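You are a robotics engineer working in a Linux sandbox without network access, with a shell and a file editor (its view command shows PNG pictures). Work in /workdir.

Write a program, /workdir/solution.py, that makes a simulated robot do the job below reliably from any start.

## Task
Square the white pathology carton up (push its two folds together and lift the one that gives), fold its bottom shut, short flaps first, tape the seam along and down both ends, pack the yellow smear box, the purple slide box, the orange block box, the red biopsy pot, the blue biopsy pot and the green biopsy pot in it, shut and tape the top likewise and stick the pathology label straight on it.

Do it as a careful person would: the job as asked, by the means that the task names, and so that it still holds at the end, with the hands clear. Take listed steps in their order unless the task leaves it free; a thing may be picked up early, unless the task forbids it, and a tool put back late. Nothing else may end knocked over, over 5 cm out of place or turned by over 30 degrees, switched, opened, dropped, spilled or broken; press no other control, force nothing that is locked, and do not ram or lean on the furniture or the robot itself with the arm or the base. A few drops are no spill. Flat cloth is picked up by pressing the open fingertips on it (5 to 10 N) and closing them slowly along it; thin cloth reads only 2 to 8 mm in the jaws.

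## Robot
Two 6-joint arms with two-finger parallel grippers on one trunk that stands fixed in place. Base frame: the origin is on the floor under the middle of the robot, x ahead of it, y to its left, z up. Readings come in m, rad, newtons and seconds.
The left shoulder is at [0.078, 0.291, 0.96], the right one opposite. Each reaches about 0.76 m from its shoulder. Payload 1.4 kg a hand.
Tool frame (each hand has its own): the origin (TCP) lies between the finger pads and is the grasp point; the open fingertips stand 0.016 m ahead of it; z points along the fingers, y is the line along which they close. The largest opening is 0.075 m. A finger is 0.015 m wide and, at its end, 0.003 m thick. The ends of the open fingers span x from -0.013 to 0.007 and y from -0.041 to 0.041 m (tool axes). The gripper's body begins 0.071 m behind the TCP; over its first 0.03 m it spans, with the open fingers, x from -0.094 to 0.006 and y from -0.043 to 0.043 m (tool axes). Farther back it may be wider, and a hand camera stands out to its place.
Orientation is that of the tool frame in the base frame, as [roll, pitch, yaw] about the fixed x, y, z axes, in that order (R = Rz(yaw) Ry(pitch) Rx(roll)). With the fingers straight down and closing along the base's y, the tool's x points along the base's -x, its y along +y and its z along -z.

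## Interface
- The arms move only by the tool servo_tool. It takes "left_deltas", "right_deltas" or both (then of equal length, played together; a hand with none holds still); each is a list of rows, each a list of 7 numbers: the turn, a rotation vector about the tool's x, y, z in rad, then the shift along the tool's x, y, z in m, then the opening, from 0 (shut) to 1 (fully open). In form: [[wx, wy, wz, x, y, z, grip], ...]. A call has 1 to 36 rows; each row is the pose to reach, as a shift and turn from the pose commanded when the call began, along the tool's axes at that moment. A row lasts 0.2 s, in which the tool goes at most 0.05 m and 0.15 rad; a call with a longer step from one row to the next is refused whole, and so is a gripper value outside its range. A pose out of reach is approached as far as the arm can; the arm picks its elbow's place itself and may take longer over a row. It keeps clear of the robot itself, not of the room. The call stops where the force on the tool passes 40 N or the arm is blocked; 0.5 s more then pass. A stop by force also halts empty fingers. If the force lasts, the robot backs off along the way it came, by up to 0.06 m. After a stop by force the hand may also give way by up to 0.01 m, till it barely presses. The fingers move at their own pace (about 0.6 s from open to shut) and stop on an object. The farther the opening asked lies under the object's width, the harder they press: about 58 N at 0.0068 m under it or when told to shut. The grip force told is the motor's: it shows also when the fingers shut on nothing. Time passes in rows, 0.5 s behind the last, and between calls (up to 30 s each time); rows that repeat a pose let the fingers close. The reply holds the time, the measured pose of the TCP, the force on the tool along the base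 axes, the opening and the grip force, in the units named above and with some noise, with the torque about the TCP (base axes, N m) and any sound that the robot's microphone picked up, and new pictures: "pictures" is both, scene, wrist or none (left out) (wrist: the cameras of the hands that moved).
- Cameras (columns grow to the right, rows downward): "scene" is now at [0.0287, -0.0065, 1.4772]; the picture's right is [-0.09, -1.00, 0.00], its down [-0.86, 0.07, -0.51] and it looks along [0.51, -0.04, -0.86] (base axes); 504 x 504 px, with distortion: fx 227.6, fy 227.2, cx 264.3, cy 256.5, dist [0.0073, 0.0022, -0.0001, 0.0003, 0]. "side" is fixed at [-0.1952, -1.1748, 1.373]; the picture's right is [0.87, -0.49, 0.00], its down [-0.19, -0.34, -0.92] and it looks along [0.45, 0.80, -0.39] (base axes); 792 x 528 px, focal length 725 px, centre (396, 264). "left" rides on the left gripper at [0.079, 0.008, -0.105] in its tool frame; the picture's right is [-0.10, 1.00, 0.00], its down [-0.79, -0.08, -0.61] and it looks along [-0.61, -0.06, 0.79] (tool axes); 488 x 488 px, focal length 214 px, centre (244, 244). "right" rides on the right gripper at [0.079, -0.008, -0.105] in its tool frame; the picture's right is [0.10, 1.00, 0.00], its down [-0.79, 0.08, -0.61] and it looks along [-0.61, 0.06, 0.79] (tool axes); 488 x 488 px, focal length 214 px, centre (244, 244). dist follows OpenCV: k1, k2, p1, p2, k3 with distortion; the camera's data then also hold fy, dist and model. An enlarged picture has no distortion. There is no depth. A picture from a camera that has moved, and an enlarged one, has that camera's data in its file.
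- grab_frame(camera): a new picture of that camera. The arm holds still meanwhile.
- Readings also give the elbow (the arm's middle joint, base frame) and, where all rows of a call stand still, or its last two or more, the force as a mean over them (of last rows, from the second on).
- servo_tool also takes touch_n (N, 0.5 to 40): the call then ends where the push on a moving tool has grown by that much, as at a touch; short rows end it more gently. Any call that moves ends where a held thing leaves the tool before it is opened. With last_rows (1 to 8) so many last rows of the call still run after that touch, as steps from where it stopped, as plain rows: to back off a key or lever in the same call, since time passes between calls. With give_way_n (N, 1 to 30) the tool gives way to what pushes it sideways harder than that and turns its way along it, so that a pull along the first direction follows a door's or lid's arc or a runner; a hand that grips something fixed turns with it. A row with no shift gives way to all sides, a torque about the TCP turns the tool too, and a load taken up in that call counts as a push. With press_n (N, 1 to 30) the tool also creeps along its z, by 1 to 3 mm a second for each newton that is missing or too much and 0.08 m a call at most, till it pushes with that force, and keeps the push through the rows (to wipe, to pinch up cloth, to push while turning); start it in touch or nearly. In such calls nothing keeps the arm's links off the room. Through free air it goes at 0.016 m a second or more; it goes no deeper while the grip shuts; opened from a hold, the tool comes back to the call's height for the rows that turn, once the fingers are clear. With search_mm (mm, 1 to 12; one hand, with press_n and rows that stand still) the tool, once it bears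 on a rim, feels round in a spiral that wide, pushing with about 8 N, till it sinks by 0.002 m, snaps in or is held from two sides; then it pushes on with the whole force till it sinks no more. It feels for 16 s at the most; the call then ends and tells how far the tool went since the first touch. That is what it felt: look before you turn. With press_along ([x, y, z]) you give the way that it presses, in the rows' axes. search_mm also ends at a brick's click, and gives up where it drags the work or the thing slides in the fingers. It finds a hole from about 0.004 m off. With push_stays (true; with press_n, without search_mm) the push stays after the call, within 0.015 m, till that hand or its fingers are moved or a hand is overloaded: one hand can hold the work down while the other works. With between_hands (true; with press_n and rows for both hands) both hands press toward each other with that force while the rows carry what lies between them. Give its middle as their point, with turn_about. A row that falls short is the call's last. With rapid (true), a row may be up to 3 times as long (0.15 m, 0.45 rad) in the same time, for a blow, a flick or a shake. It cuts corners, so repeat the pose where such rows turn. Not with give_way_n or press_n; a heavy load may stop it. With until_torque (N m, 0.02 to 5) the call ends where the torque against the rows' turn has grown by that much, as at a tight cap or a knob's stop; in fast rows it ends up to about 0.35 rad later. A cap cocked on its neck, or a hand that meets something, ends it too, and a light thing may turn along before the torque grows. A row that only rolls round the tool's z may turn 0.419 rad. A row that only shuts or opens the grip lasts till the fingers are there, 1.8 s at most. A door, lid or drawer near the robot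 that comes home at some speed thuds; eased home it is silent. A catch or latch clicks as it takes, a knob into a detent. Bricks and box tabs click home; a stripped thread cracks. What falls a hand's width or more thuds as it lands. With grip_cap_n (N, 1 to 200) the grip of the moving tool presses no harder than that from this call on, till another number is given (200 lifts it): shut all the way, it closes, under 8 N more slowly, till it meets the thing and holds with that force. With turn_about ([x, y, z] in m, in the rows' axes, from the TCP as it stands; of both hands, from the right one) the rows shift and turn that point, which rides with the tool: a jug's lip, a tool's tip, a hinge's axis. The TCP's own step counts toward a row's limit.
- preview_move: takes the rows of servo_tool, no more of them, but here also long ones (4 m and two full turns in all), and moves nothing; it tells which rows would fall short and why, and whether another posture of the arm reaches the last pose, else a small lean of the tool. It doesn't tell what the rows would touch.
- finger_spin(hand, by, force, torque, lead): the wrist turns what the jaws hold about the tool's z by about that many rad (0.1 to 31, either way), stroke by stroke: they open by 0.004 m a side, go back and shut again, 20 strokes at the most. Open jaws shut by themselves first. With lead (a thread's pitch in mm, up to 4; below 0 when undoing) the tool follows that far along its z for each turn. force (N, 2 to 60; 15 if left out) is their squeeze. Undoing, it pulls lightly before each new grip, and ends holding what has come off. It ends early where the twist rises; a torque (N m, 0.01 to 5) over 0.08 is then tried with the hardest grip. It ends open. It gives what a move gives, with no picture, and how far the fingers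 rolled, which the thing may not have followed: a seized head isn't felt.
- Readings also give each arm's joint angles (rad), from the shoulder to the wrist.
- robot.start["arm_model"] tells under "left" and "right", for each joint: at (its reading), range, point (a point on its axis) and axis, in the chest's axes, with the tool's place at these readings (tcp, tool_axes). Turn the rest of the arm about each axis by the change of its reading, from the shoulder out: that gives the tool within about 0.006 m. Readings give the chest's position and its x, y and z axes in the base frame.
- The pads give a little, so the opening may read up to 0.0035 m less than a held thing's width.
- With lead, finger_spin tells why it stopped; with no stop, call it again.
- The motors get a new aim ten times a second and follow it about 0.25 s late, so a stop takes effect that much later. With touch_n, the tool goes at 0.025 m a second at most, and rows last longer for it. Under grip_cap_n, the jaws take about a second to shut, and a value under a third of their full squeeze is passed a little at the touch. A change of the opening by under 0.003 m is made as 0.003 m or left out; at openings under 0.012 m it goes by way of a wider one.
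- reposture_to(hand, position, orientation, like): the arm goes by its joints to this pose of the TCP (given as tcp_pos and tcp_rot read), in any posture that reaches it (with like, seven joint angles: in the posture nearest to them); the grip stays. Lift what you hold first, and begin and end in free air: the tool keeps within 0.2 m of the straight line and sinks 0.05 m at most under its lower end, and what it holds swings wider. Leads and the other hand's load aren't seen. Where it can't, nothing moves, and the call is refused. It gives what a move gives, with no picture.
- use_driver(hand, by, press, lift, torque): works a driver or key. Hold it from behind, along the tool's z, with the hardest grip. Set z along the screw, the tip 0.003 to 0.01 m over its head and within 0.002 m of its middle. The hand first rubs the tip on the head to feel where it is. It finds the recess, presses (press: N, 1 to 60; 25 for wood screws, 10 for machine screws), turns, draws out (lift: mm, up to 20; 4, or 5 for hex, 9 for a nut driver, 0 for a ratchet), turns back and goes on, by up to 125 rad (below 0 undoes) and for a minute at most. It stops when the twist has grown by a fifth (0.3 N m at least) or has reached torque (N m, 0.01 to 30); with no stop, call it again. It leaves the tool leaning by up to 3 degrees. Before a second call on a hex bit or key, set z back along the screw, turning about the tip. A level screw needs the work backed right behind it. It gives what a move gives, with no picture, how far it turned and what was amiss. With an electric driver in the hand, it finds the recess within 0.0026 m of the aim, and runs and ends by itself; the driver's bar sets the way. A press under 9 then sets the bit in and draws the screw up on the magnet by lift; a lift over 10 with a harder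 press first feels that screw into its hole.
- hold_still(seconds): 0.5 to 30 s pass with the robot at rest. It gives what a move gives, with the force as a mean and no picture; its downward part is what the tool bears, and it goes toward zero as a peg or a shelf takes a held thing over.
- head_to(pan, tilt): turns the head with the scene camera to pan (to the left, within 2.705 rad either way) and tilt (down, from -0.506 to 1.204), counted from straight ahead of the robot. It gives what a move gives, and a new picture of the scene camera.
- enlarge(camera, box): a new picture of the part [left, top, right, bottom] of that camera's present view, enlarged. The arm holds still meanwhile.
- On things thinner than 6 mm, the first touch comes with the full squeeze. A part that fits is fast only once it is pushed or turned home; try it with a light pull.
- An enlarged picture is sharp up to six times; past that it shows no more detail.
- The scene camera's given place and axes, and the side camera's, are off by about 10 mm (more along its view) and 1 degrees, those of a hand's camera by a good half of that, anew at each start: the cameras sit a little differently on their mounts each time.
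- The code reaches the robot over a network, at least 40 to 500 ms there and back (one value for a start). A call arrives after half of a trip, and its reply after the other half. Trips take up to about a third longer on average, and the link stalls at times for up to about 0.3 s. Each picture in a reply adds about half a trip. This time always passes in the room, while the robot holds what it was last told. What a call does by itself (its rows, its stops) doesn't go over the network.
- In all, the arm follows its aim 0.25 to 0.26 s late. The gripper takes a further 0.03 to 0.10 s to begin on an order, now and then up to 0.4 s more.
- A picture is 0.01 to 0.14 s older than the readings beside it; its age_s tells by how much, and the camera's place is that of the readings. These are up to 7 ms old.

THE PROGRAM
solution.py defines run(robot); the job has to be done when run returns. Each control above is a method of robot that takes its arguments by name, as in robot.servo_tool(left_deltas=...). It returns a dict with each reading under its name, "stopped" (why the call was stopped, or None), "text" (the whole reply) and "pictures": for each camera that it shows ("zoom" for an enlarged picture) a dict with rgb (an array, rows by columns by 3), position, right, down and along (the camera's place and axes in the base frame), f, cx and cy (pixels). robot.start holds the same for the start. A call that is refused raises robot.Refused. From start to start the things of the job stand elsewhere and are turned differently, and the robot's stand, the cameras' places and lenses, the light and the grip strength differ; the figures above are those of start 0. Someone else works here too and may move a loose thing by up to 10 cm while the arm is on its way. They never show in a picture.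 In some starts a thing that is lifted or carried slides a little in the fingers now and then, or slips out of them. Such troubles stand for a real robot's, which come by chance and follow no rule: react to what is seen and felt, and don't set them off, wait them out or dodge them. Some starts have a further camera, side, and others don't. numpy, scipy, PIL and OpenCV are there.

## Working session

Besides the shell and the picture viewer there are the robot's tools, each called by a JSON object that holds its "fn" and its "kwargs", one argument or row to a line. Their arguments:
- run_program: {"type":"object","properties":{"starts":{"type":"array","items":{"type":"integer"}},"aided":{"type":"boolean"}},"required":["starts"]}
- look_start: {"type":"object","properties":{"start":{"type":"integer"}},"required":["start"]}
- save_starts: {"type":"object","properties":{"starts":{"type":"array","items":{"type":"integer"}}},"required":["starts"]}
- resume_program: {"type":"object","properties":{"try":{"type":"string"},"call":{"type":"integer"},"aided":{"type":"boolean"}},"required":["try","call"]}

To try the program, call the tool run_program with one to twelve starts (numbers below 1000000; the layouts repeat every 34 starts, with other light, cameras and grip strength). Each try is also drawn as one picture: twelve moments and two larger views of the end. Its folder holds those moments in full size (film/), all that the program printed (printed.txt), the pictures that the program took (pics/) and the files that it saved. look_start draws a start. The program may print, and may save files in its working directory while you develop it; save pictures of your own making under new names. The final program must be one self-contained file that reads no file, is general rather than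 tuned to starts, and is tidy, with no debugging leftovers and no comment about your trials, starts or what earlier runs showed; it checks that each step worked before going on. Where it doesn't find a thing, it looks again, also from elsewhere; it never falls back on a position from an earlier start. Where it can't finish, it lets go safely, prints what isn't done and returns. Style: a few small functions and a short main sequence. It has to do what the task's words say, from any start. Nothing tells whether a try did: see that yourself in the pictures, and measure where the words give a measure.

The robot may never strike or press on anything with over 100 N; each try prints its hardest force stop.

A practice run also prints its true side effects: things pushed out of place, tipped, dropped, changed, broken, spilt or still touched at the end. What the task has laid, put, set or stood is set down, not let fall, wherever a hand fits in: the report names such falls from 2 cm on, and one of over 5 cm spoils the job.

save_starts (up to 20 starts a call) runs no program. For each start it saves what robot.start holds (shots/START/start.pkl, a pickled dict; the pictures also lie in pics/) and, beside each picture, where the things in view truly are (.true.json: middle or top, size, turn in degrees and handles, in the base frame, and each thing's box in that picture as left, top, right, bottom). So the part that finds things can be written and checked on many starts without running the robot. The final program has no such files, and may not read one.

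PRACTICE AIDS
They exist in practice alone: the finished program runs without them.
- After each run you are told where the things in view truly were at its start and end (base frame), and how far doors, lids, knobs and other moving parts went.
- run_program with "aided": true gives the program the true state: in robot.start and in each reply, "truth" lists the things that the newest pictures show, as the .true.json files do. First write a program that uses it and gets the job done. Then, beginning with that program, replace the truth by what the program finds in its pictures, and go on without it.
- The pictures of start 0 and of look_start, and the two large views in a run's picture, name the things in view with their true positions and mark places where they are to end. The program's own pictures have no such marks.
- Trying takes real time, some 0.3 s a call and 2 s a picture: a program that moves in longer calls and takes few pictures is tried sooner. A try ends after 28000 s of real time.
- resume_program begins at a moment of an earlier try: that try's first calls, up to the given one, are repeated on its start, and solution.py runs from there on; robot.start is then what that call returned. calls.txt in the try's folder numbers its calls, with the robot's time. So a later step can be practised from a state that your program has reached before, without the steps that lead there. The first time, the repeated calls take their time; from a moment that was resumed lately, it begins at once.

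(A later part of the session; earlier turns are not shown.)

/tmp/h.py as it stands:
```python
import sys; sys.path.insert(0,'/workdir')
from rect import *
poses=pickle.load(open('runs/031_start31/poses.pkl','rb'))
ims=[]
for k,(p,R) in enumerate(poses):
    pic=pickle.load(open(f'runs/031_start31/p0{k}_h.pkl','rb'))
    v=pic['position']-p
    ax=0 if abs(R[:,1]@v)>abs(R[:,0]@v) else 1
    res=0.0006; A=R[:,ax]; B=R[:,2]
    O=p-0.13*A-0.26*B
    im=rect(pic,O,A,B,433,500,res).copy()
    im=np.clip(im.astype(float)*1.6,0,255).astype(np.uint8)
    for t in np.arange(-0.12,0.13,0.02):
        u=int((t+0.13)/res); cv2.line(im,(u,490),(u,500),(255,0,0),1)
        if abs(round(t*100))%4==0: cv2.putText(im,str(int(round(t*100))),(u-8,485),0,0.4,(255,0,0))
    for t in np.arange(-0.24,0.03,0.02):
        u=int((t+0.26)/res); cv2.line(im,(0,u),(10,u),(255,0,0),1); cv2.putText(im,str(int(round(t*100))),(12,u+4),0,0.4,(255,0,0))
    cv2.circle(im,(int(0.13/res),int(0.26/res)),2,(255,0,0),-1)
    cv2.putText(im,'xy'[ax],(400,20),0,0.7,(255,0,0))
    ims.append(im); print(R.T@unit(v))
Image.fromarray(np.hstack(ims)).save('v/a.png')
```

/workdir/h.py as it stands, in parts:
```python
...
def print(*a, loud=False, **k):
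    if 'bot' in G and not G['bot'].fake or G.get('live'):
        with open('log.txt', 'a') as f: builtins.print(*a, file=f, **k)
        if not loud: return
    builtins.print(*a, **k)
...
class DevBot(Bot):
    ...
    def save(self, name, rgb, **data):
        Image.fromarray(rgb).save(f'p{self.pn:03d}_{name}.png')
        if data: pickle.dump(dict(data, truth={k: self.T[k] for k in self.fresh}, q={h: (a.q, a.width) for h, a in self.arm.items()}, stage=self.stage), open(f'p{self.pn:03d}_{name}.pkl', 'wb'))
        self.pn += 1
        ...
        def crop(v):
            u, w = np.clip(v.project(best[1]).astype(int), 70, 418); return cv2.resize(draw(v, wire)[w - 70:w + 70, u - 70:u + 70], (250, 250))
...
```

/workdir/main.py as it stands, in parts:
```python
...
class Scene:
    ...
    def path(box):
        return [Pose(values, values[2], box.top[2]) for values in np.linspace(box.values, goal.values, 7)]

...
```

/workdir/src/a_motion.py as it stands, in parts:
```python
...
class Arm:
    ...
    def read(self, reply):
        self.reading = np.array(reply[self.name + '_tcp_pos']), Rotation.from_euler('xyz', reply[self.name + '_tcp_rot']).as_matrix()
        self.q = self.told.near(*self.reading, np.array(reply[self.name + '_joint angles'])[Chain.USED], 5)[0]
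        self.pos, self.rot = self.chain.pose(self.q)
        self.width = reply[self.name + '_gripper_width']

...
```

View /tmp/m.png

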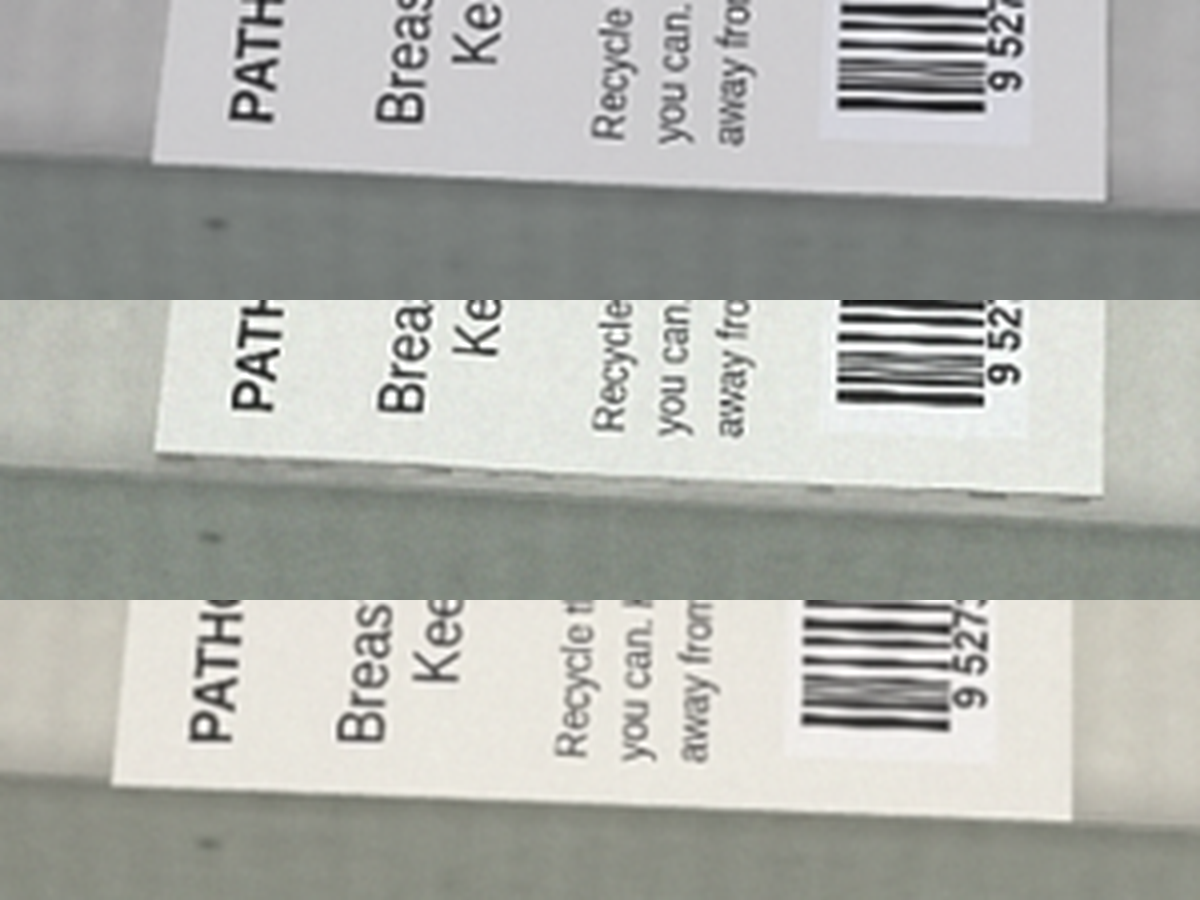

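```bash
cd /workdir && wc src/*.py && cat src/d_tape.py
```

```text
   523   3009  24500 src/a_motion.py
   152   1146   8854 src/b_eyes.py
   635   4333  35049 src/b_scene.py
   503   3290  24495 src/c_job.py
   210   1304  10138 src/d_tape.py
   195   1392  10322 src/e_pack.py
   109    628   4943 src/f_label.py
    51    162   1709 src/y_job.py
    40    193   1847 src/z_main.py
  2418  15457 121857 total


# ---------------------------------------------------------------- the tape

GRIPPED = np.diag([1., -1, -1])
TAPING_HOLD = 0.05, GRIPPED
ROLLER = np.array([0.2345, -0.034, 0])


def gun_shape(place, axes):
    """Spheres that cover the tape gun, for a tool that is at place on its handle with these axes."""
    roll = [((0.126 + 0.04 * cosd(a), 0.025 + 0.04 * sind(a), z) for z in (-0.015, 0.015)) for a in range(0, 360, 45)]
    shape = beads(((-0.05, 0, 0), (0.07, 0, 0), 0.015), ((0.2345, -0.034, -0.016), (0.2345, -0.034, 0.016), 0.013),
                  ((0.07, 0, -0.023), (0.23, -0.03, -0.023), 0.006), *[(*ends, 0.014) for ends in roll])
    return np.column_stack([(shape[:, :3] - [place, 0, 0]) @ axes, shape[:, 3]])


def on_handle(gun, place, axes, up=0):
    """The right hand's pose on the handle of the lying gun."""
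    return gun.at(place, 0, up), gun.axes @ axes


def handle_leeway(bot, place, axes, *guns):
    return bot.leeway('right', [on_handle(gun, place, axes, up) for gun in guns for up in (0, 0.05)], 0.9, GUN)


def carrying(bot, *guns):
    """The hold (place, axes) from behind the handle with which the hand best reaches the gun at these poses."""
    holds = {pitch: (0.03, lean(*np.eye(3)[:2], pitch)) for pitch in (0, 15, -15, 30, -30, 42)}
    return holds[max(holds, key=lambda pitch: handle_leeway(bot, *holds[pitch], *guns) - abs(pitch) / 4000)]


def take_gun(bot, scene, hold):
    """Lift the gun by its handle; hold gives the hold for the gun's pose."""
    arm = bot.arm['right']
    arm.tip = np.zeros(3)
    for _ in range(3):
        gun = approach(bot, scene.find_gun, lambda gun: {'right': (*on_handle(gun, *hold(gun), 0.05), 0.9)},
                       lambda: scene.close_up(scene.hand_view('right'), gun_wire, scene.gun))
        scene.hold = place, axes = hold(gun)
        bot.go('right', *on_handle(gun, place, axes), speed=0.06)
        bot.settle('right')
        bot.go('right', grip=0, rest=4, grip_cap_n=200)
        if arm.holds(0.022):
            arm.take(4.1, np.array([0.117 - place, 0.01, 0]) @ axes, gun_shape(place, axes))
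            bot.go('right', *on_handle(gun, place, axes, 0.035), speed=0.08)
            if arm.holds(0.022):
                for name in GUN:
                    del bot.things[name]
                return
        arm.drop()
        bot.move({'right': [(None, None, 0.9), (None,), on_handle(gun, place, axes, 0.06)]})
    raise Trouble('the tape gun does not stay in the hand')


def lay_gun(bot, scene, gun):
    put_down(bot, 'right', *on_handle(gun, *scene.hold), 0.8)
    scene.expect_gun(gun)


def gun_rest(bot, scene):
    """A free place where the hand can lay the gun down and take it the other way round."""
    arm = bot.arm['right']
    radius, facing, roll = grid(np.arange(0.24, 0.45, 0.02), np.arange(-90, 50, 3), [-104, -90, -76, 76, 90, 104]).T
    places = np.column_stack([arm.chain.points[0, :2] + radius[:, None] * np.column_stack([cosd(facing), sind(facing)]), facing + roll])
    points = np.vstack([patch(0.06, 0.055) + [0.13, 0.025, 0], patch(0.04, 0.025) + [0.21, -0.025, 0], patch(0.06, 0.025)]) + (TABLE + 0.025) * Z
    work = [scene.spot(pose).block(0.085, 0.125, 0, 1) for pose in (FOLDING, TAPING)]
    room = scene.room(poses_spread(places, points), np.arange(len(points)) < 81, [scene.box.block(0.08, 0.115, -1, 1), bot.things['feeder'], *work])
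    cost = 10 * (0.045 - room).clip(0) + 50 * (0.275 - places[:, 0]).clip(0) + 0.2 * np.linalg.norm(places[:, :2] - scene.home.top[:2], axis=1)
    with arm.bare():
        for values in places[cost.argsort()[:400]]:
            gun = Pose(values, values[2], TABLE + 0.029)
            if all(handle_leeway(bot, *hold, gun) > 0.003 for hold in (TAPING_HOLD, scene.hold)):
                dev('rest', gun.values, room[(places == values).all(1)][0])
                return gun
    raise Trouble('there is no room to turn the tape gun')


def turn_gun(bot, scene):
    """Lay the gun so that the hand can take it the other way round, which the wrist needs for taping."""
    take_gun(bot, scene, lambda gun: carrying(bot, gun))
    scene.home = scene.home if scene.rest else scene.gun
    scene.rest = gun_rest(bot, scene)
    lay_gun(bot, scene, scene.rest)


def fetch_gun(bot, scene):
    def hold(gun):
        if handle_leeway(bot, *TAPING_HOLD, gun) < -0.012:
            raise Unseen('the tape gun does not lie ready')
        return TAPING_HOLD

    try:
        take_gun(bot, scene, hold)
    except (Unseen, NoWay):
        turn_gun(bot, scene)
        take_gun(bot, scene, hold)


def return_gun(bot, scene):
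    """Put the gun back where it lay when it was first taken."""
    for _ in range(3):
        take_gun(bot, scene, lambda gun: carrying(bot, gun, scene.home))
        lay_gun(bot, scene, scene.home)
        bot.park()
        if scene.find_gun().off(scene.home) < 0.045:
            return
    raise Trouble('the tape gun is not back in its place')


def roll_along(bot, stops, into, force, drag=NO_PUSH):
    """Roll the tape on along a face through the stops (p, R), at the depth that is felt."""
    arm = bot.arm['right']
    for p, R in stops:
        bot.go('right', p + into * ((arm.goal - p) @ into), R, push=force * into + drag, speed=0.04, rest=0)
        arm.learn(into)
        dev('roll', arm.at - p)
        if abs((arm.goal - p) @ into) > 0.035:
            raise Trouble('the roller has lost the carton')


def tape_up(bot, box, gun):
    """Roll the tape up the right end, and bring the roller round the edge without pressing on it."""
    arm, V = bot.arm['right'], box.V
    R = gun(next((tilt for tilt in (-25, -22) if arm.reaches((box.at(0, -0.15, -0.047), gun(tilt)), (box.at(0, -0.135, 0.02), gun(tilt)))), -19))
    bot.go('right', box.at(0, -0.15, -0.047), R, speed=0.1)
    bot.settle('right', tries=3)
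    bot.go('right', box.at(0, -0.128, -0.05), speed=0.04)
    roll_along(bot, [(box.at(0, -0.125, z), R) for z in (-0.05, -0.04, -0.03, -0.02, -0.01)], V, 7)
    p = arm.goal
    bot.move({'right': [(p + 0.01 * Z, None, None, 4 * V), (p + 0.02 * Z, None, None, V), (p + 0.034 * Z + 0.004 * V, None, None, NO_PUSH)]}, speed=0.03)
    bot.settle('right', within=0.006)
    bot.go('right', p + 0.034 * Z + 0.024 * V, speed=0.03)
    bot.settle('right', within=0.006)


def hold_down(bot, box, u, v, skew, pitch, tilt):
    """Move the left fingers to another place on the carton's top, and hold it down there."""
    askew = box.moved(0, 0, 0, skew)
    bot.move({'left': [(None, None, None, NO_PUSH), (bot.arm['left'].goal + 0.025 * Z,),
                       (box.at(u, v, 0.03), lean(-askew.V, askew.U, pitch, tilt), 0), (box.at(u, v, 0.015),)]}, speed=0.08)
    bot.settle('left')
    bot.move({'left': [(box.at(u, v, 0.003),), (None, None, None, -18 * Z)]}, speed=0.04)


def tape_along(bot, box, gun):
    """Roll the tape along the seam. The left fingers make room, and then hold near the seam again, lest the carton turn round them."""
    roll_along(bot, [(box.at(0, -0.098, 0.014), gun(-25))], -Z, 3)
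    roll_along(bot, [(box.at(0, v, 0.014), gun(-25)) for v in (-0.096, -0.08, -0.06, -0.04, -0.02)], -Z, 8)
    hold_down(bot, box, 0.063, 0.065, -18, 56, -45)
    dev('beside')
    roll_along(bot, [(box.at(0, v, 0.014), gun(tilt)) for v, tilt in ((0, -20), (0.02, -10), (0.04, 0), (0.06, 15), (0.08, 28), (0.098, 38))], -Z, 8)
    hold_down(bot, box, 0.023, 0.028, -35, 62, -35)
    dev('behind')


def tape_down(bot, box, gun):
    """Bring the roller round the far edge, roll the tape down the left end, and tilt the gun until its blade cuts."""
    arm, V = bot.arm['right'], box.V
    p = arm.goal
    steep = max(tilt for tilt in (46, 50, 54, 58) if tilt == 46 or arm.reaches((box.at(0, 0.11, -0.065), gun(tilt)), (box.at(0, 0.13, -0.02), gun(tilt))))
    dev('say', 'steep', steep)
    bot.move({'right': [(p + 0.008 * V, None, None, -3 * Z), (p + 0.02 * V, None, None, NO_PUSH)]}, speed=0.03)
    for beyond in (0.035, 0.047, 0.059):
        bot.go('right', p + beyond * V - 0.006 * Z, gun(46), push=NO_PUSH, speed=0.03)
        bot.track([{'right': (p + beyond * V - 0.03 * Z, gun(steep), None, NO_PUSH)}], speed=0.03, within=0.003, most=3)
        dev('roll', arm.at - arm.goal)
        if arm.at[2] < p[2] - 0.02:
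            break
    down = (arm.goal - box.top)[2]
    bot.go('left', push=4 * V - 18 * Z)
    for force in (2, 6):
        roll_along(bot, [(box.at(0, 0.125, down), gun(steep))], -V, force)
    roll_along(bot, [(box.at(0, 0.125, down - z), gun(steep)) for z in (0.005, 0.012, 0.02, 0.03, 0.04)], -V, 6, -1.5 * Z)
    dev('rolled')
    for tilt in (48, 40, 32, 24):
        bot.go('right', R=gun(tilt), push=-4 * V, spin=0.3)
        dev('cut', tilt)
        if bot.heard('snap'):
            break
    bot.move({'right': [(None, None, None, NO_PUSH), (arm.goal + 0.02 * V, gun(42)), (arm.goal + 0.02 * V + 0.1 * Z, gun(20))]}, speed=0.08)


def tape(bot, scene):
    """Hold the long flaps shut, and run one strip up the right end, along the seam and down the left end."""
    def gun(tilt):
        aside = np.interp(tilt, [38, 55], [0, 1]) * np.interp(box.top[2], [UPRIGHT, UPTURNED], [6, -1])
        return turn(np.radians(aside) * box.V) @ np.column_stack([-Z, -box.V, -box.U]) @ yawed(tilt) @ lie.T

    left, right = bot.arm['left'], bot.arm['right']
    shift_box(bot, scene, TAPING, 0.035)
    bot.park('right')
    box = hold_shut(bot, scene)
    fetch_gun(bot, scene)
    right.tip, lie = GRIPPED @ (ROLLER - [TAPING_HOLD[0], 0, 0]), GRIPPED
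    bot.travel('right', box.at(-0.1, -0.17, -0.01), gun(-25), speed=0.18)
    middle, lie = scene.sight_gun(*TAPING_HOLD)
    right.tip, lie = middle + lie @ ROLLER, GRIPPED @ turn(turn_of(GRIPPED @ lie) / 2)
    dev('roller')
    tape_up(bot, box, gun)
    tape_along(bot, box, gun)
    scene.taped = True
    tape_down(bot, box, gun)
    dev('taped')
    bot.move({'left': [(None, None, None, NO_PUSH), (left.goal + 0.03 * Z,), (left.goal + 0.04 * Z + 0.07 * box.U,)]})
    bot.park('left')
    lay_gun(bot, scene, scene.rest)
    bot.park()
    if not scene.shows_tape():
        raise Trouble('the seam is not taped')
```

```bash
cd /workdir && python - <<'E'
from PIL import Image
im=Image.open('runs/127_start1034/film.png'); print(im.size)
im=Image.open('runs/127_start1034/film/11_2262s.png'); print(im.size)
E
```

```text
(1280, 1000)
(640, 400)
```

```bash
cd /workdir && python - <<'E'
from PIL import Image
import glob
ds=sorted(glob.glob('runs/127_start*'))
o=Image.new('RGB',(1280,400*3))
for k,d in enumerate(ds[:3]):
    im=Image.open(d+'/film.png').convert('RGB').crop((0,600,1280,1000))
    o.paste(im,(0,400*k))
o.save('/tmp/m.png')
E
grep -n "def shows_tape" -A22 src/b_scene.py
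```

```text
414:    def shows_tape(self):
415-        """Whether tape lies along the seam and down the end that faces the camera."""
416-        box = self.find_box()
417-        view, across = self.look(box.top, 0.4), [-0.012, 0, 0.012]
418-        parts = grid(across, np.linspace(-0.1, 0.1, 21), [0.003]), grid(across, [0.112], np.linspace(-0.025, -0.006, 8))
419-        shares = [self.coloured(view, box.spread(points), TAPE_HUE) for points in parts]
420-        dev('tape', view, shares)
421-        self.taped = shares[0] > 0.3
422-        return shares[0] > 0.75 and shares[1] > 0.5
423-
424-    def shows_packed_end(self, end):
425-        """Whether more red and orange shows inside the open carton at this end than at the other."""
426-        box = self.find_box()
427-        view, walls = self.look(box.top, 0.4), self.box_wire(box.values)[1]
428-        halves = [box.spread(grid(np.linspace(-0.066, 0.066, 23), s * np.linspace(0.05, 0.1, 9), [-0.06])) for s in (end, -end)]
429-        here, there = ((hued(view.sample(view.rgb, view.project(points)), 8, 18) & view.shows(points, walls)).sum() for points in halves)
430-        dev('say', 'ends', here, there)
431-        return here > there + 3
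432-
433-    def box_wire(self, values):
434-        return carton_wire(np.r_[values, self.skew, self.flaps], self.box.top[2], self.deep)
435-
436-    def box_close_up(self):
```

View /tmp/m.png

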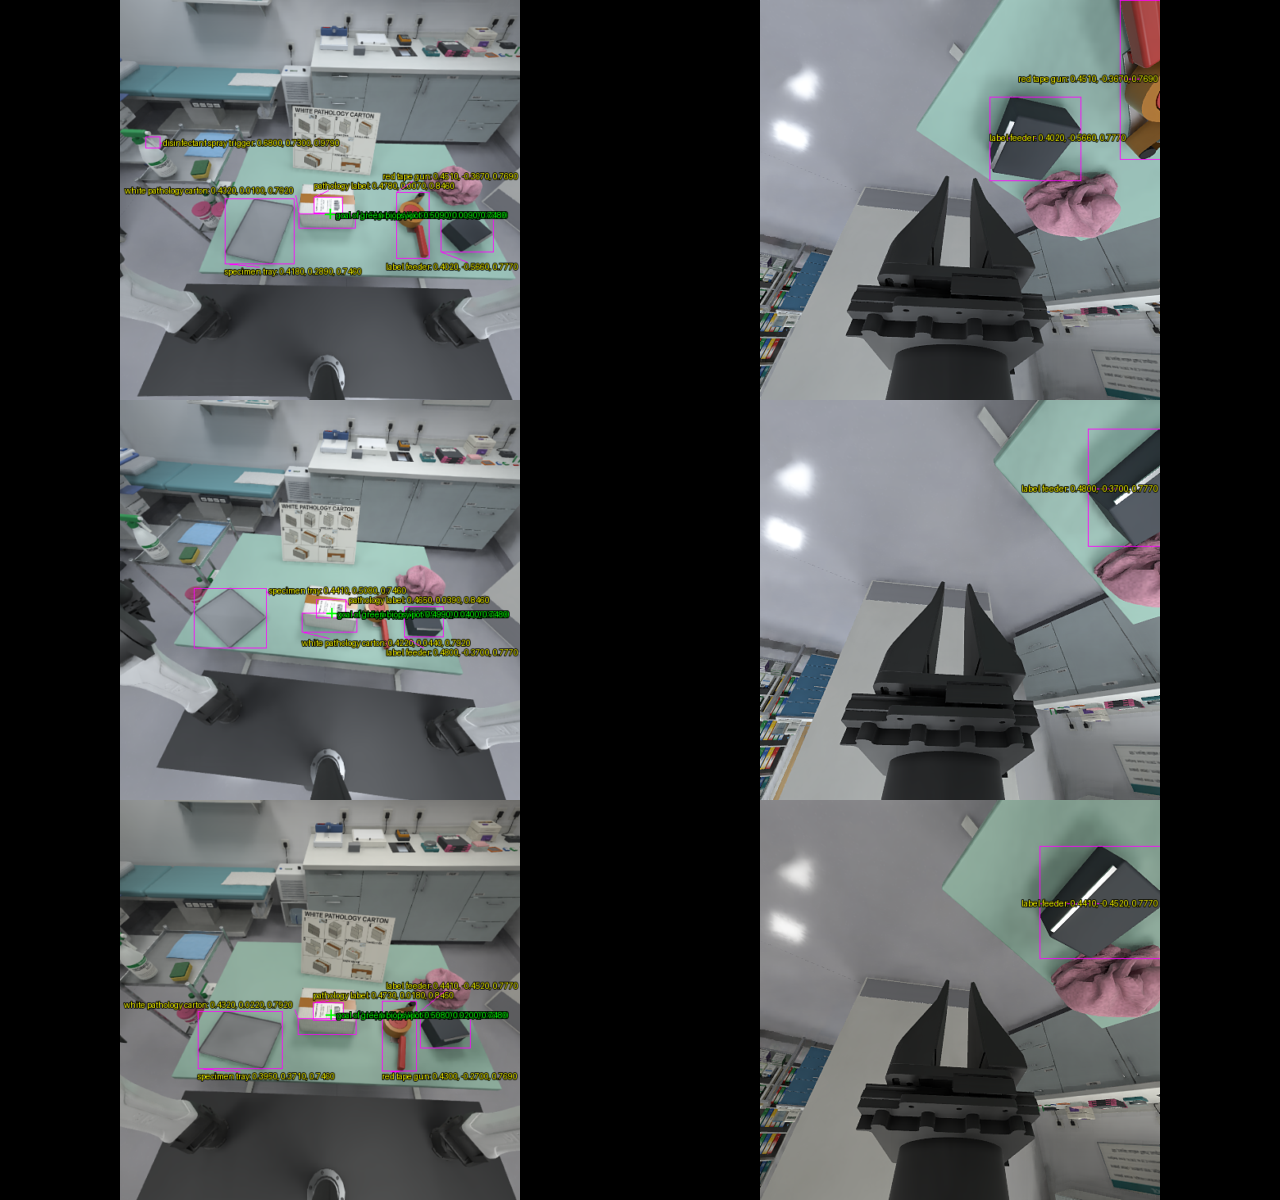

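```bash
cd /workdir && python - <<'E'
from PIL import Image
import glob,os,json,numpy as np
ds=sorted(glob.glob('runs/127_start*'))
d=ds[0]
fs=sorted(glob.glob(d+'/pics/*.png'),key=lambda f:int(os.path.basename(f).split('_')[0]))
print([os.path.basename(f)[:-4] for f in fs[-70:]])
print(open(fs[-1][:-4]+'.json').read())
E
tail -5 runs/127_start1024/calls.txt; cat rp.py
```

```text
['828_zoom', '829_scene', '830_zoom', '831_scene', '832_zoom', '835_scene', '836_zoom', '845_scene', '846_zoom', '847_scene', '848_zoom', '850_scene', '851_zoom', '871_scene', '872_zoom', '874_scene', '875_zoom', '889_scene', '890_zoom', '891_scene', '892_zoom', '893_scene', '894_zoom', '896_scene', '897_zoom', '906_scene', '907_zoom', '908_scene', '909_zoom', '911_right', '920_scene', '921_zoom', '985_scene', '986_zoom', '987_scene', '988_zoom', '989_scene', '990_zoom', '991_scene', '992_zoom', '996_scene', '997_zoom', '1011_scene', '1012_zoom', '1013_scene', '1014_zoom', '1017_right', '1035_scene', '1036_zoom', '1037_scene', '1038_zoom', '1040_right', '1049_scene', '1050_zoom', '1053_scene', '1054_zoom', '1059_scene', '1060_zoom', '1077_scene', '1078_zoom', '1079_scene', '1080_zoom', '1083_scene', '1084_zoom', '1085_scene', '1086_zoom', '1098_scene', '1099_zoom', '1100_scene', '1101_zoom']
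{"position": [0.0358, 0.0016, 1.4845], "right": [0.0188, -0.9998, 0.0], "down": [-0.8102, -0.0153, -0.5859], "along": [0.5858, 0.011, -0.8104], "f": 1579.6, "cx": 276.9, "cy": 261.7, "age_s": 0.018}
1066 1763.8 s servo_tool
1067 1764.9 s head_to
1068 1765.1 s enlarge
1069 1766.5 s head_to
1070 1766.8 s enlarge
"""replay vision on the pictures of a plain run"""
import sys, json, glob, os
from PIL import Image
import h
from h import *
class RBot(Bot):
    fake = False
    def __init__(s, run):
        Bot.__init__(s, Fake(pickle.load(open('/workdir/shots/0/start.pkl', 'rb'))))
        s.run = run; s.k = 0; s.stage = ''; s.pn = 0
        s.files = sorted(glob.glob(run + '/pics/*.png'), key=lambda f: int(os.path.basename(f).split('_')[0]))
        for hh, side in ENDS:
            out = yawed(55 * side); a = s.arm[hh]; a.q = a.wanted = a.posture(np.array([0.25, 0.57 * side, 1.0]), lean(out[:, 0], out[:, 1], 15))
    def park(s, *a): pass
    def pic(s, kind):
        for f in s.files:
            n, c = os.path.basename(f)[:-4].split('_')
            if int(n) > s.k and c == kind:
                s.k = int(n); d = {k: np.array(v) if isinstance(v, list) else v for k, v in json.load(open(f[:-4] + '.json')).items()}; d['rgb'] = np.array(Image.open(f).convert('RGB')); return d
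    def call(s, name, **kw):
        kind = {'head_to': 'scene', 'enlarge': 'zoom'}.get(name) or kw['camera']
        return {'pictures': {kind: s.pic(kind)}}
shown = []
def dev(tag, *x):
    if tag == 'fit':
        name, view, wire, values, seen, found = x
        builtins.print('fit', bot.k, name, f'{found.sum() / (seen.sum() + 1e-9):.2f}/{seen.sum():.0f}', ii(values * np.r_[1000, 1000, np.ones(len(values) - 2)])); shown.append(draw(view, wire(values)))
m.dev = dev
def load(run):
    global bot
    bot = RBot(run); scene = Scene(bot); scene.calibrate(); scene.survey(); shown.clear(); return bot, scene
def sheet(out='v/a.png', cols=3, scale=0.8):
    import tools_m
    for k, im in enumerate(shown): Image.fromarray(im).save(f'/tmp/s{k}.png')
    tools_m.mont([f'/tmp/s{k}.png' for k in range(len(shown))], out, cols, scale)
```

```bash
cd /workdir && cat > ends.py <<'E'
import sys
from PIL import Image, ImageDraw
import glob,os,json,numpy as np
ds=sorted(glob.glob(f'runs/{sys.argv[1]}_start*'))
num=lambda f:int(os.path.basename(f).split('_')[0])
L=[];R=[]
for d in ds:
    fs=sorted(glob.glob(d+'/pics/*.png'),key=num)
    gaps=[k+1 for k in range(len(fs)-1) if num(fs[k+1])-num(fs[k])>50]
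    for g in gaps: L.append((d[-4:],fs[g+3]))
    R+= [(d[-4:],f) for f in fs[gaps[-1]:] if 'right' in f][:1]
def sheet(items,out,cols,s,crop=None):
    o=Image.new('RGB',(s*cols,s*((len(items)+cols-1)//cols)))
    for k,(n,f) in enumerate(items):
        im=Image.open(f).convert('RGB')
        if crop: im=im.crop(crop)
        im=im.resize((s,s),Image.LANCZOS); ImageDraw.Draw(im).text((4,4),n+' '+os.path.basename(f),fill=(255,0,0))
        o.paste(im,(k%cols*s,k//cols*s))
    o.save(out)
sheet(L,'/tmp/L.png',6,250,(40,70,470,500)); sheet(R,'/tmp/R.png',4,360)
E
python ends.py 127
```

```text
(no output)
```

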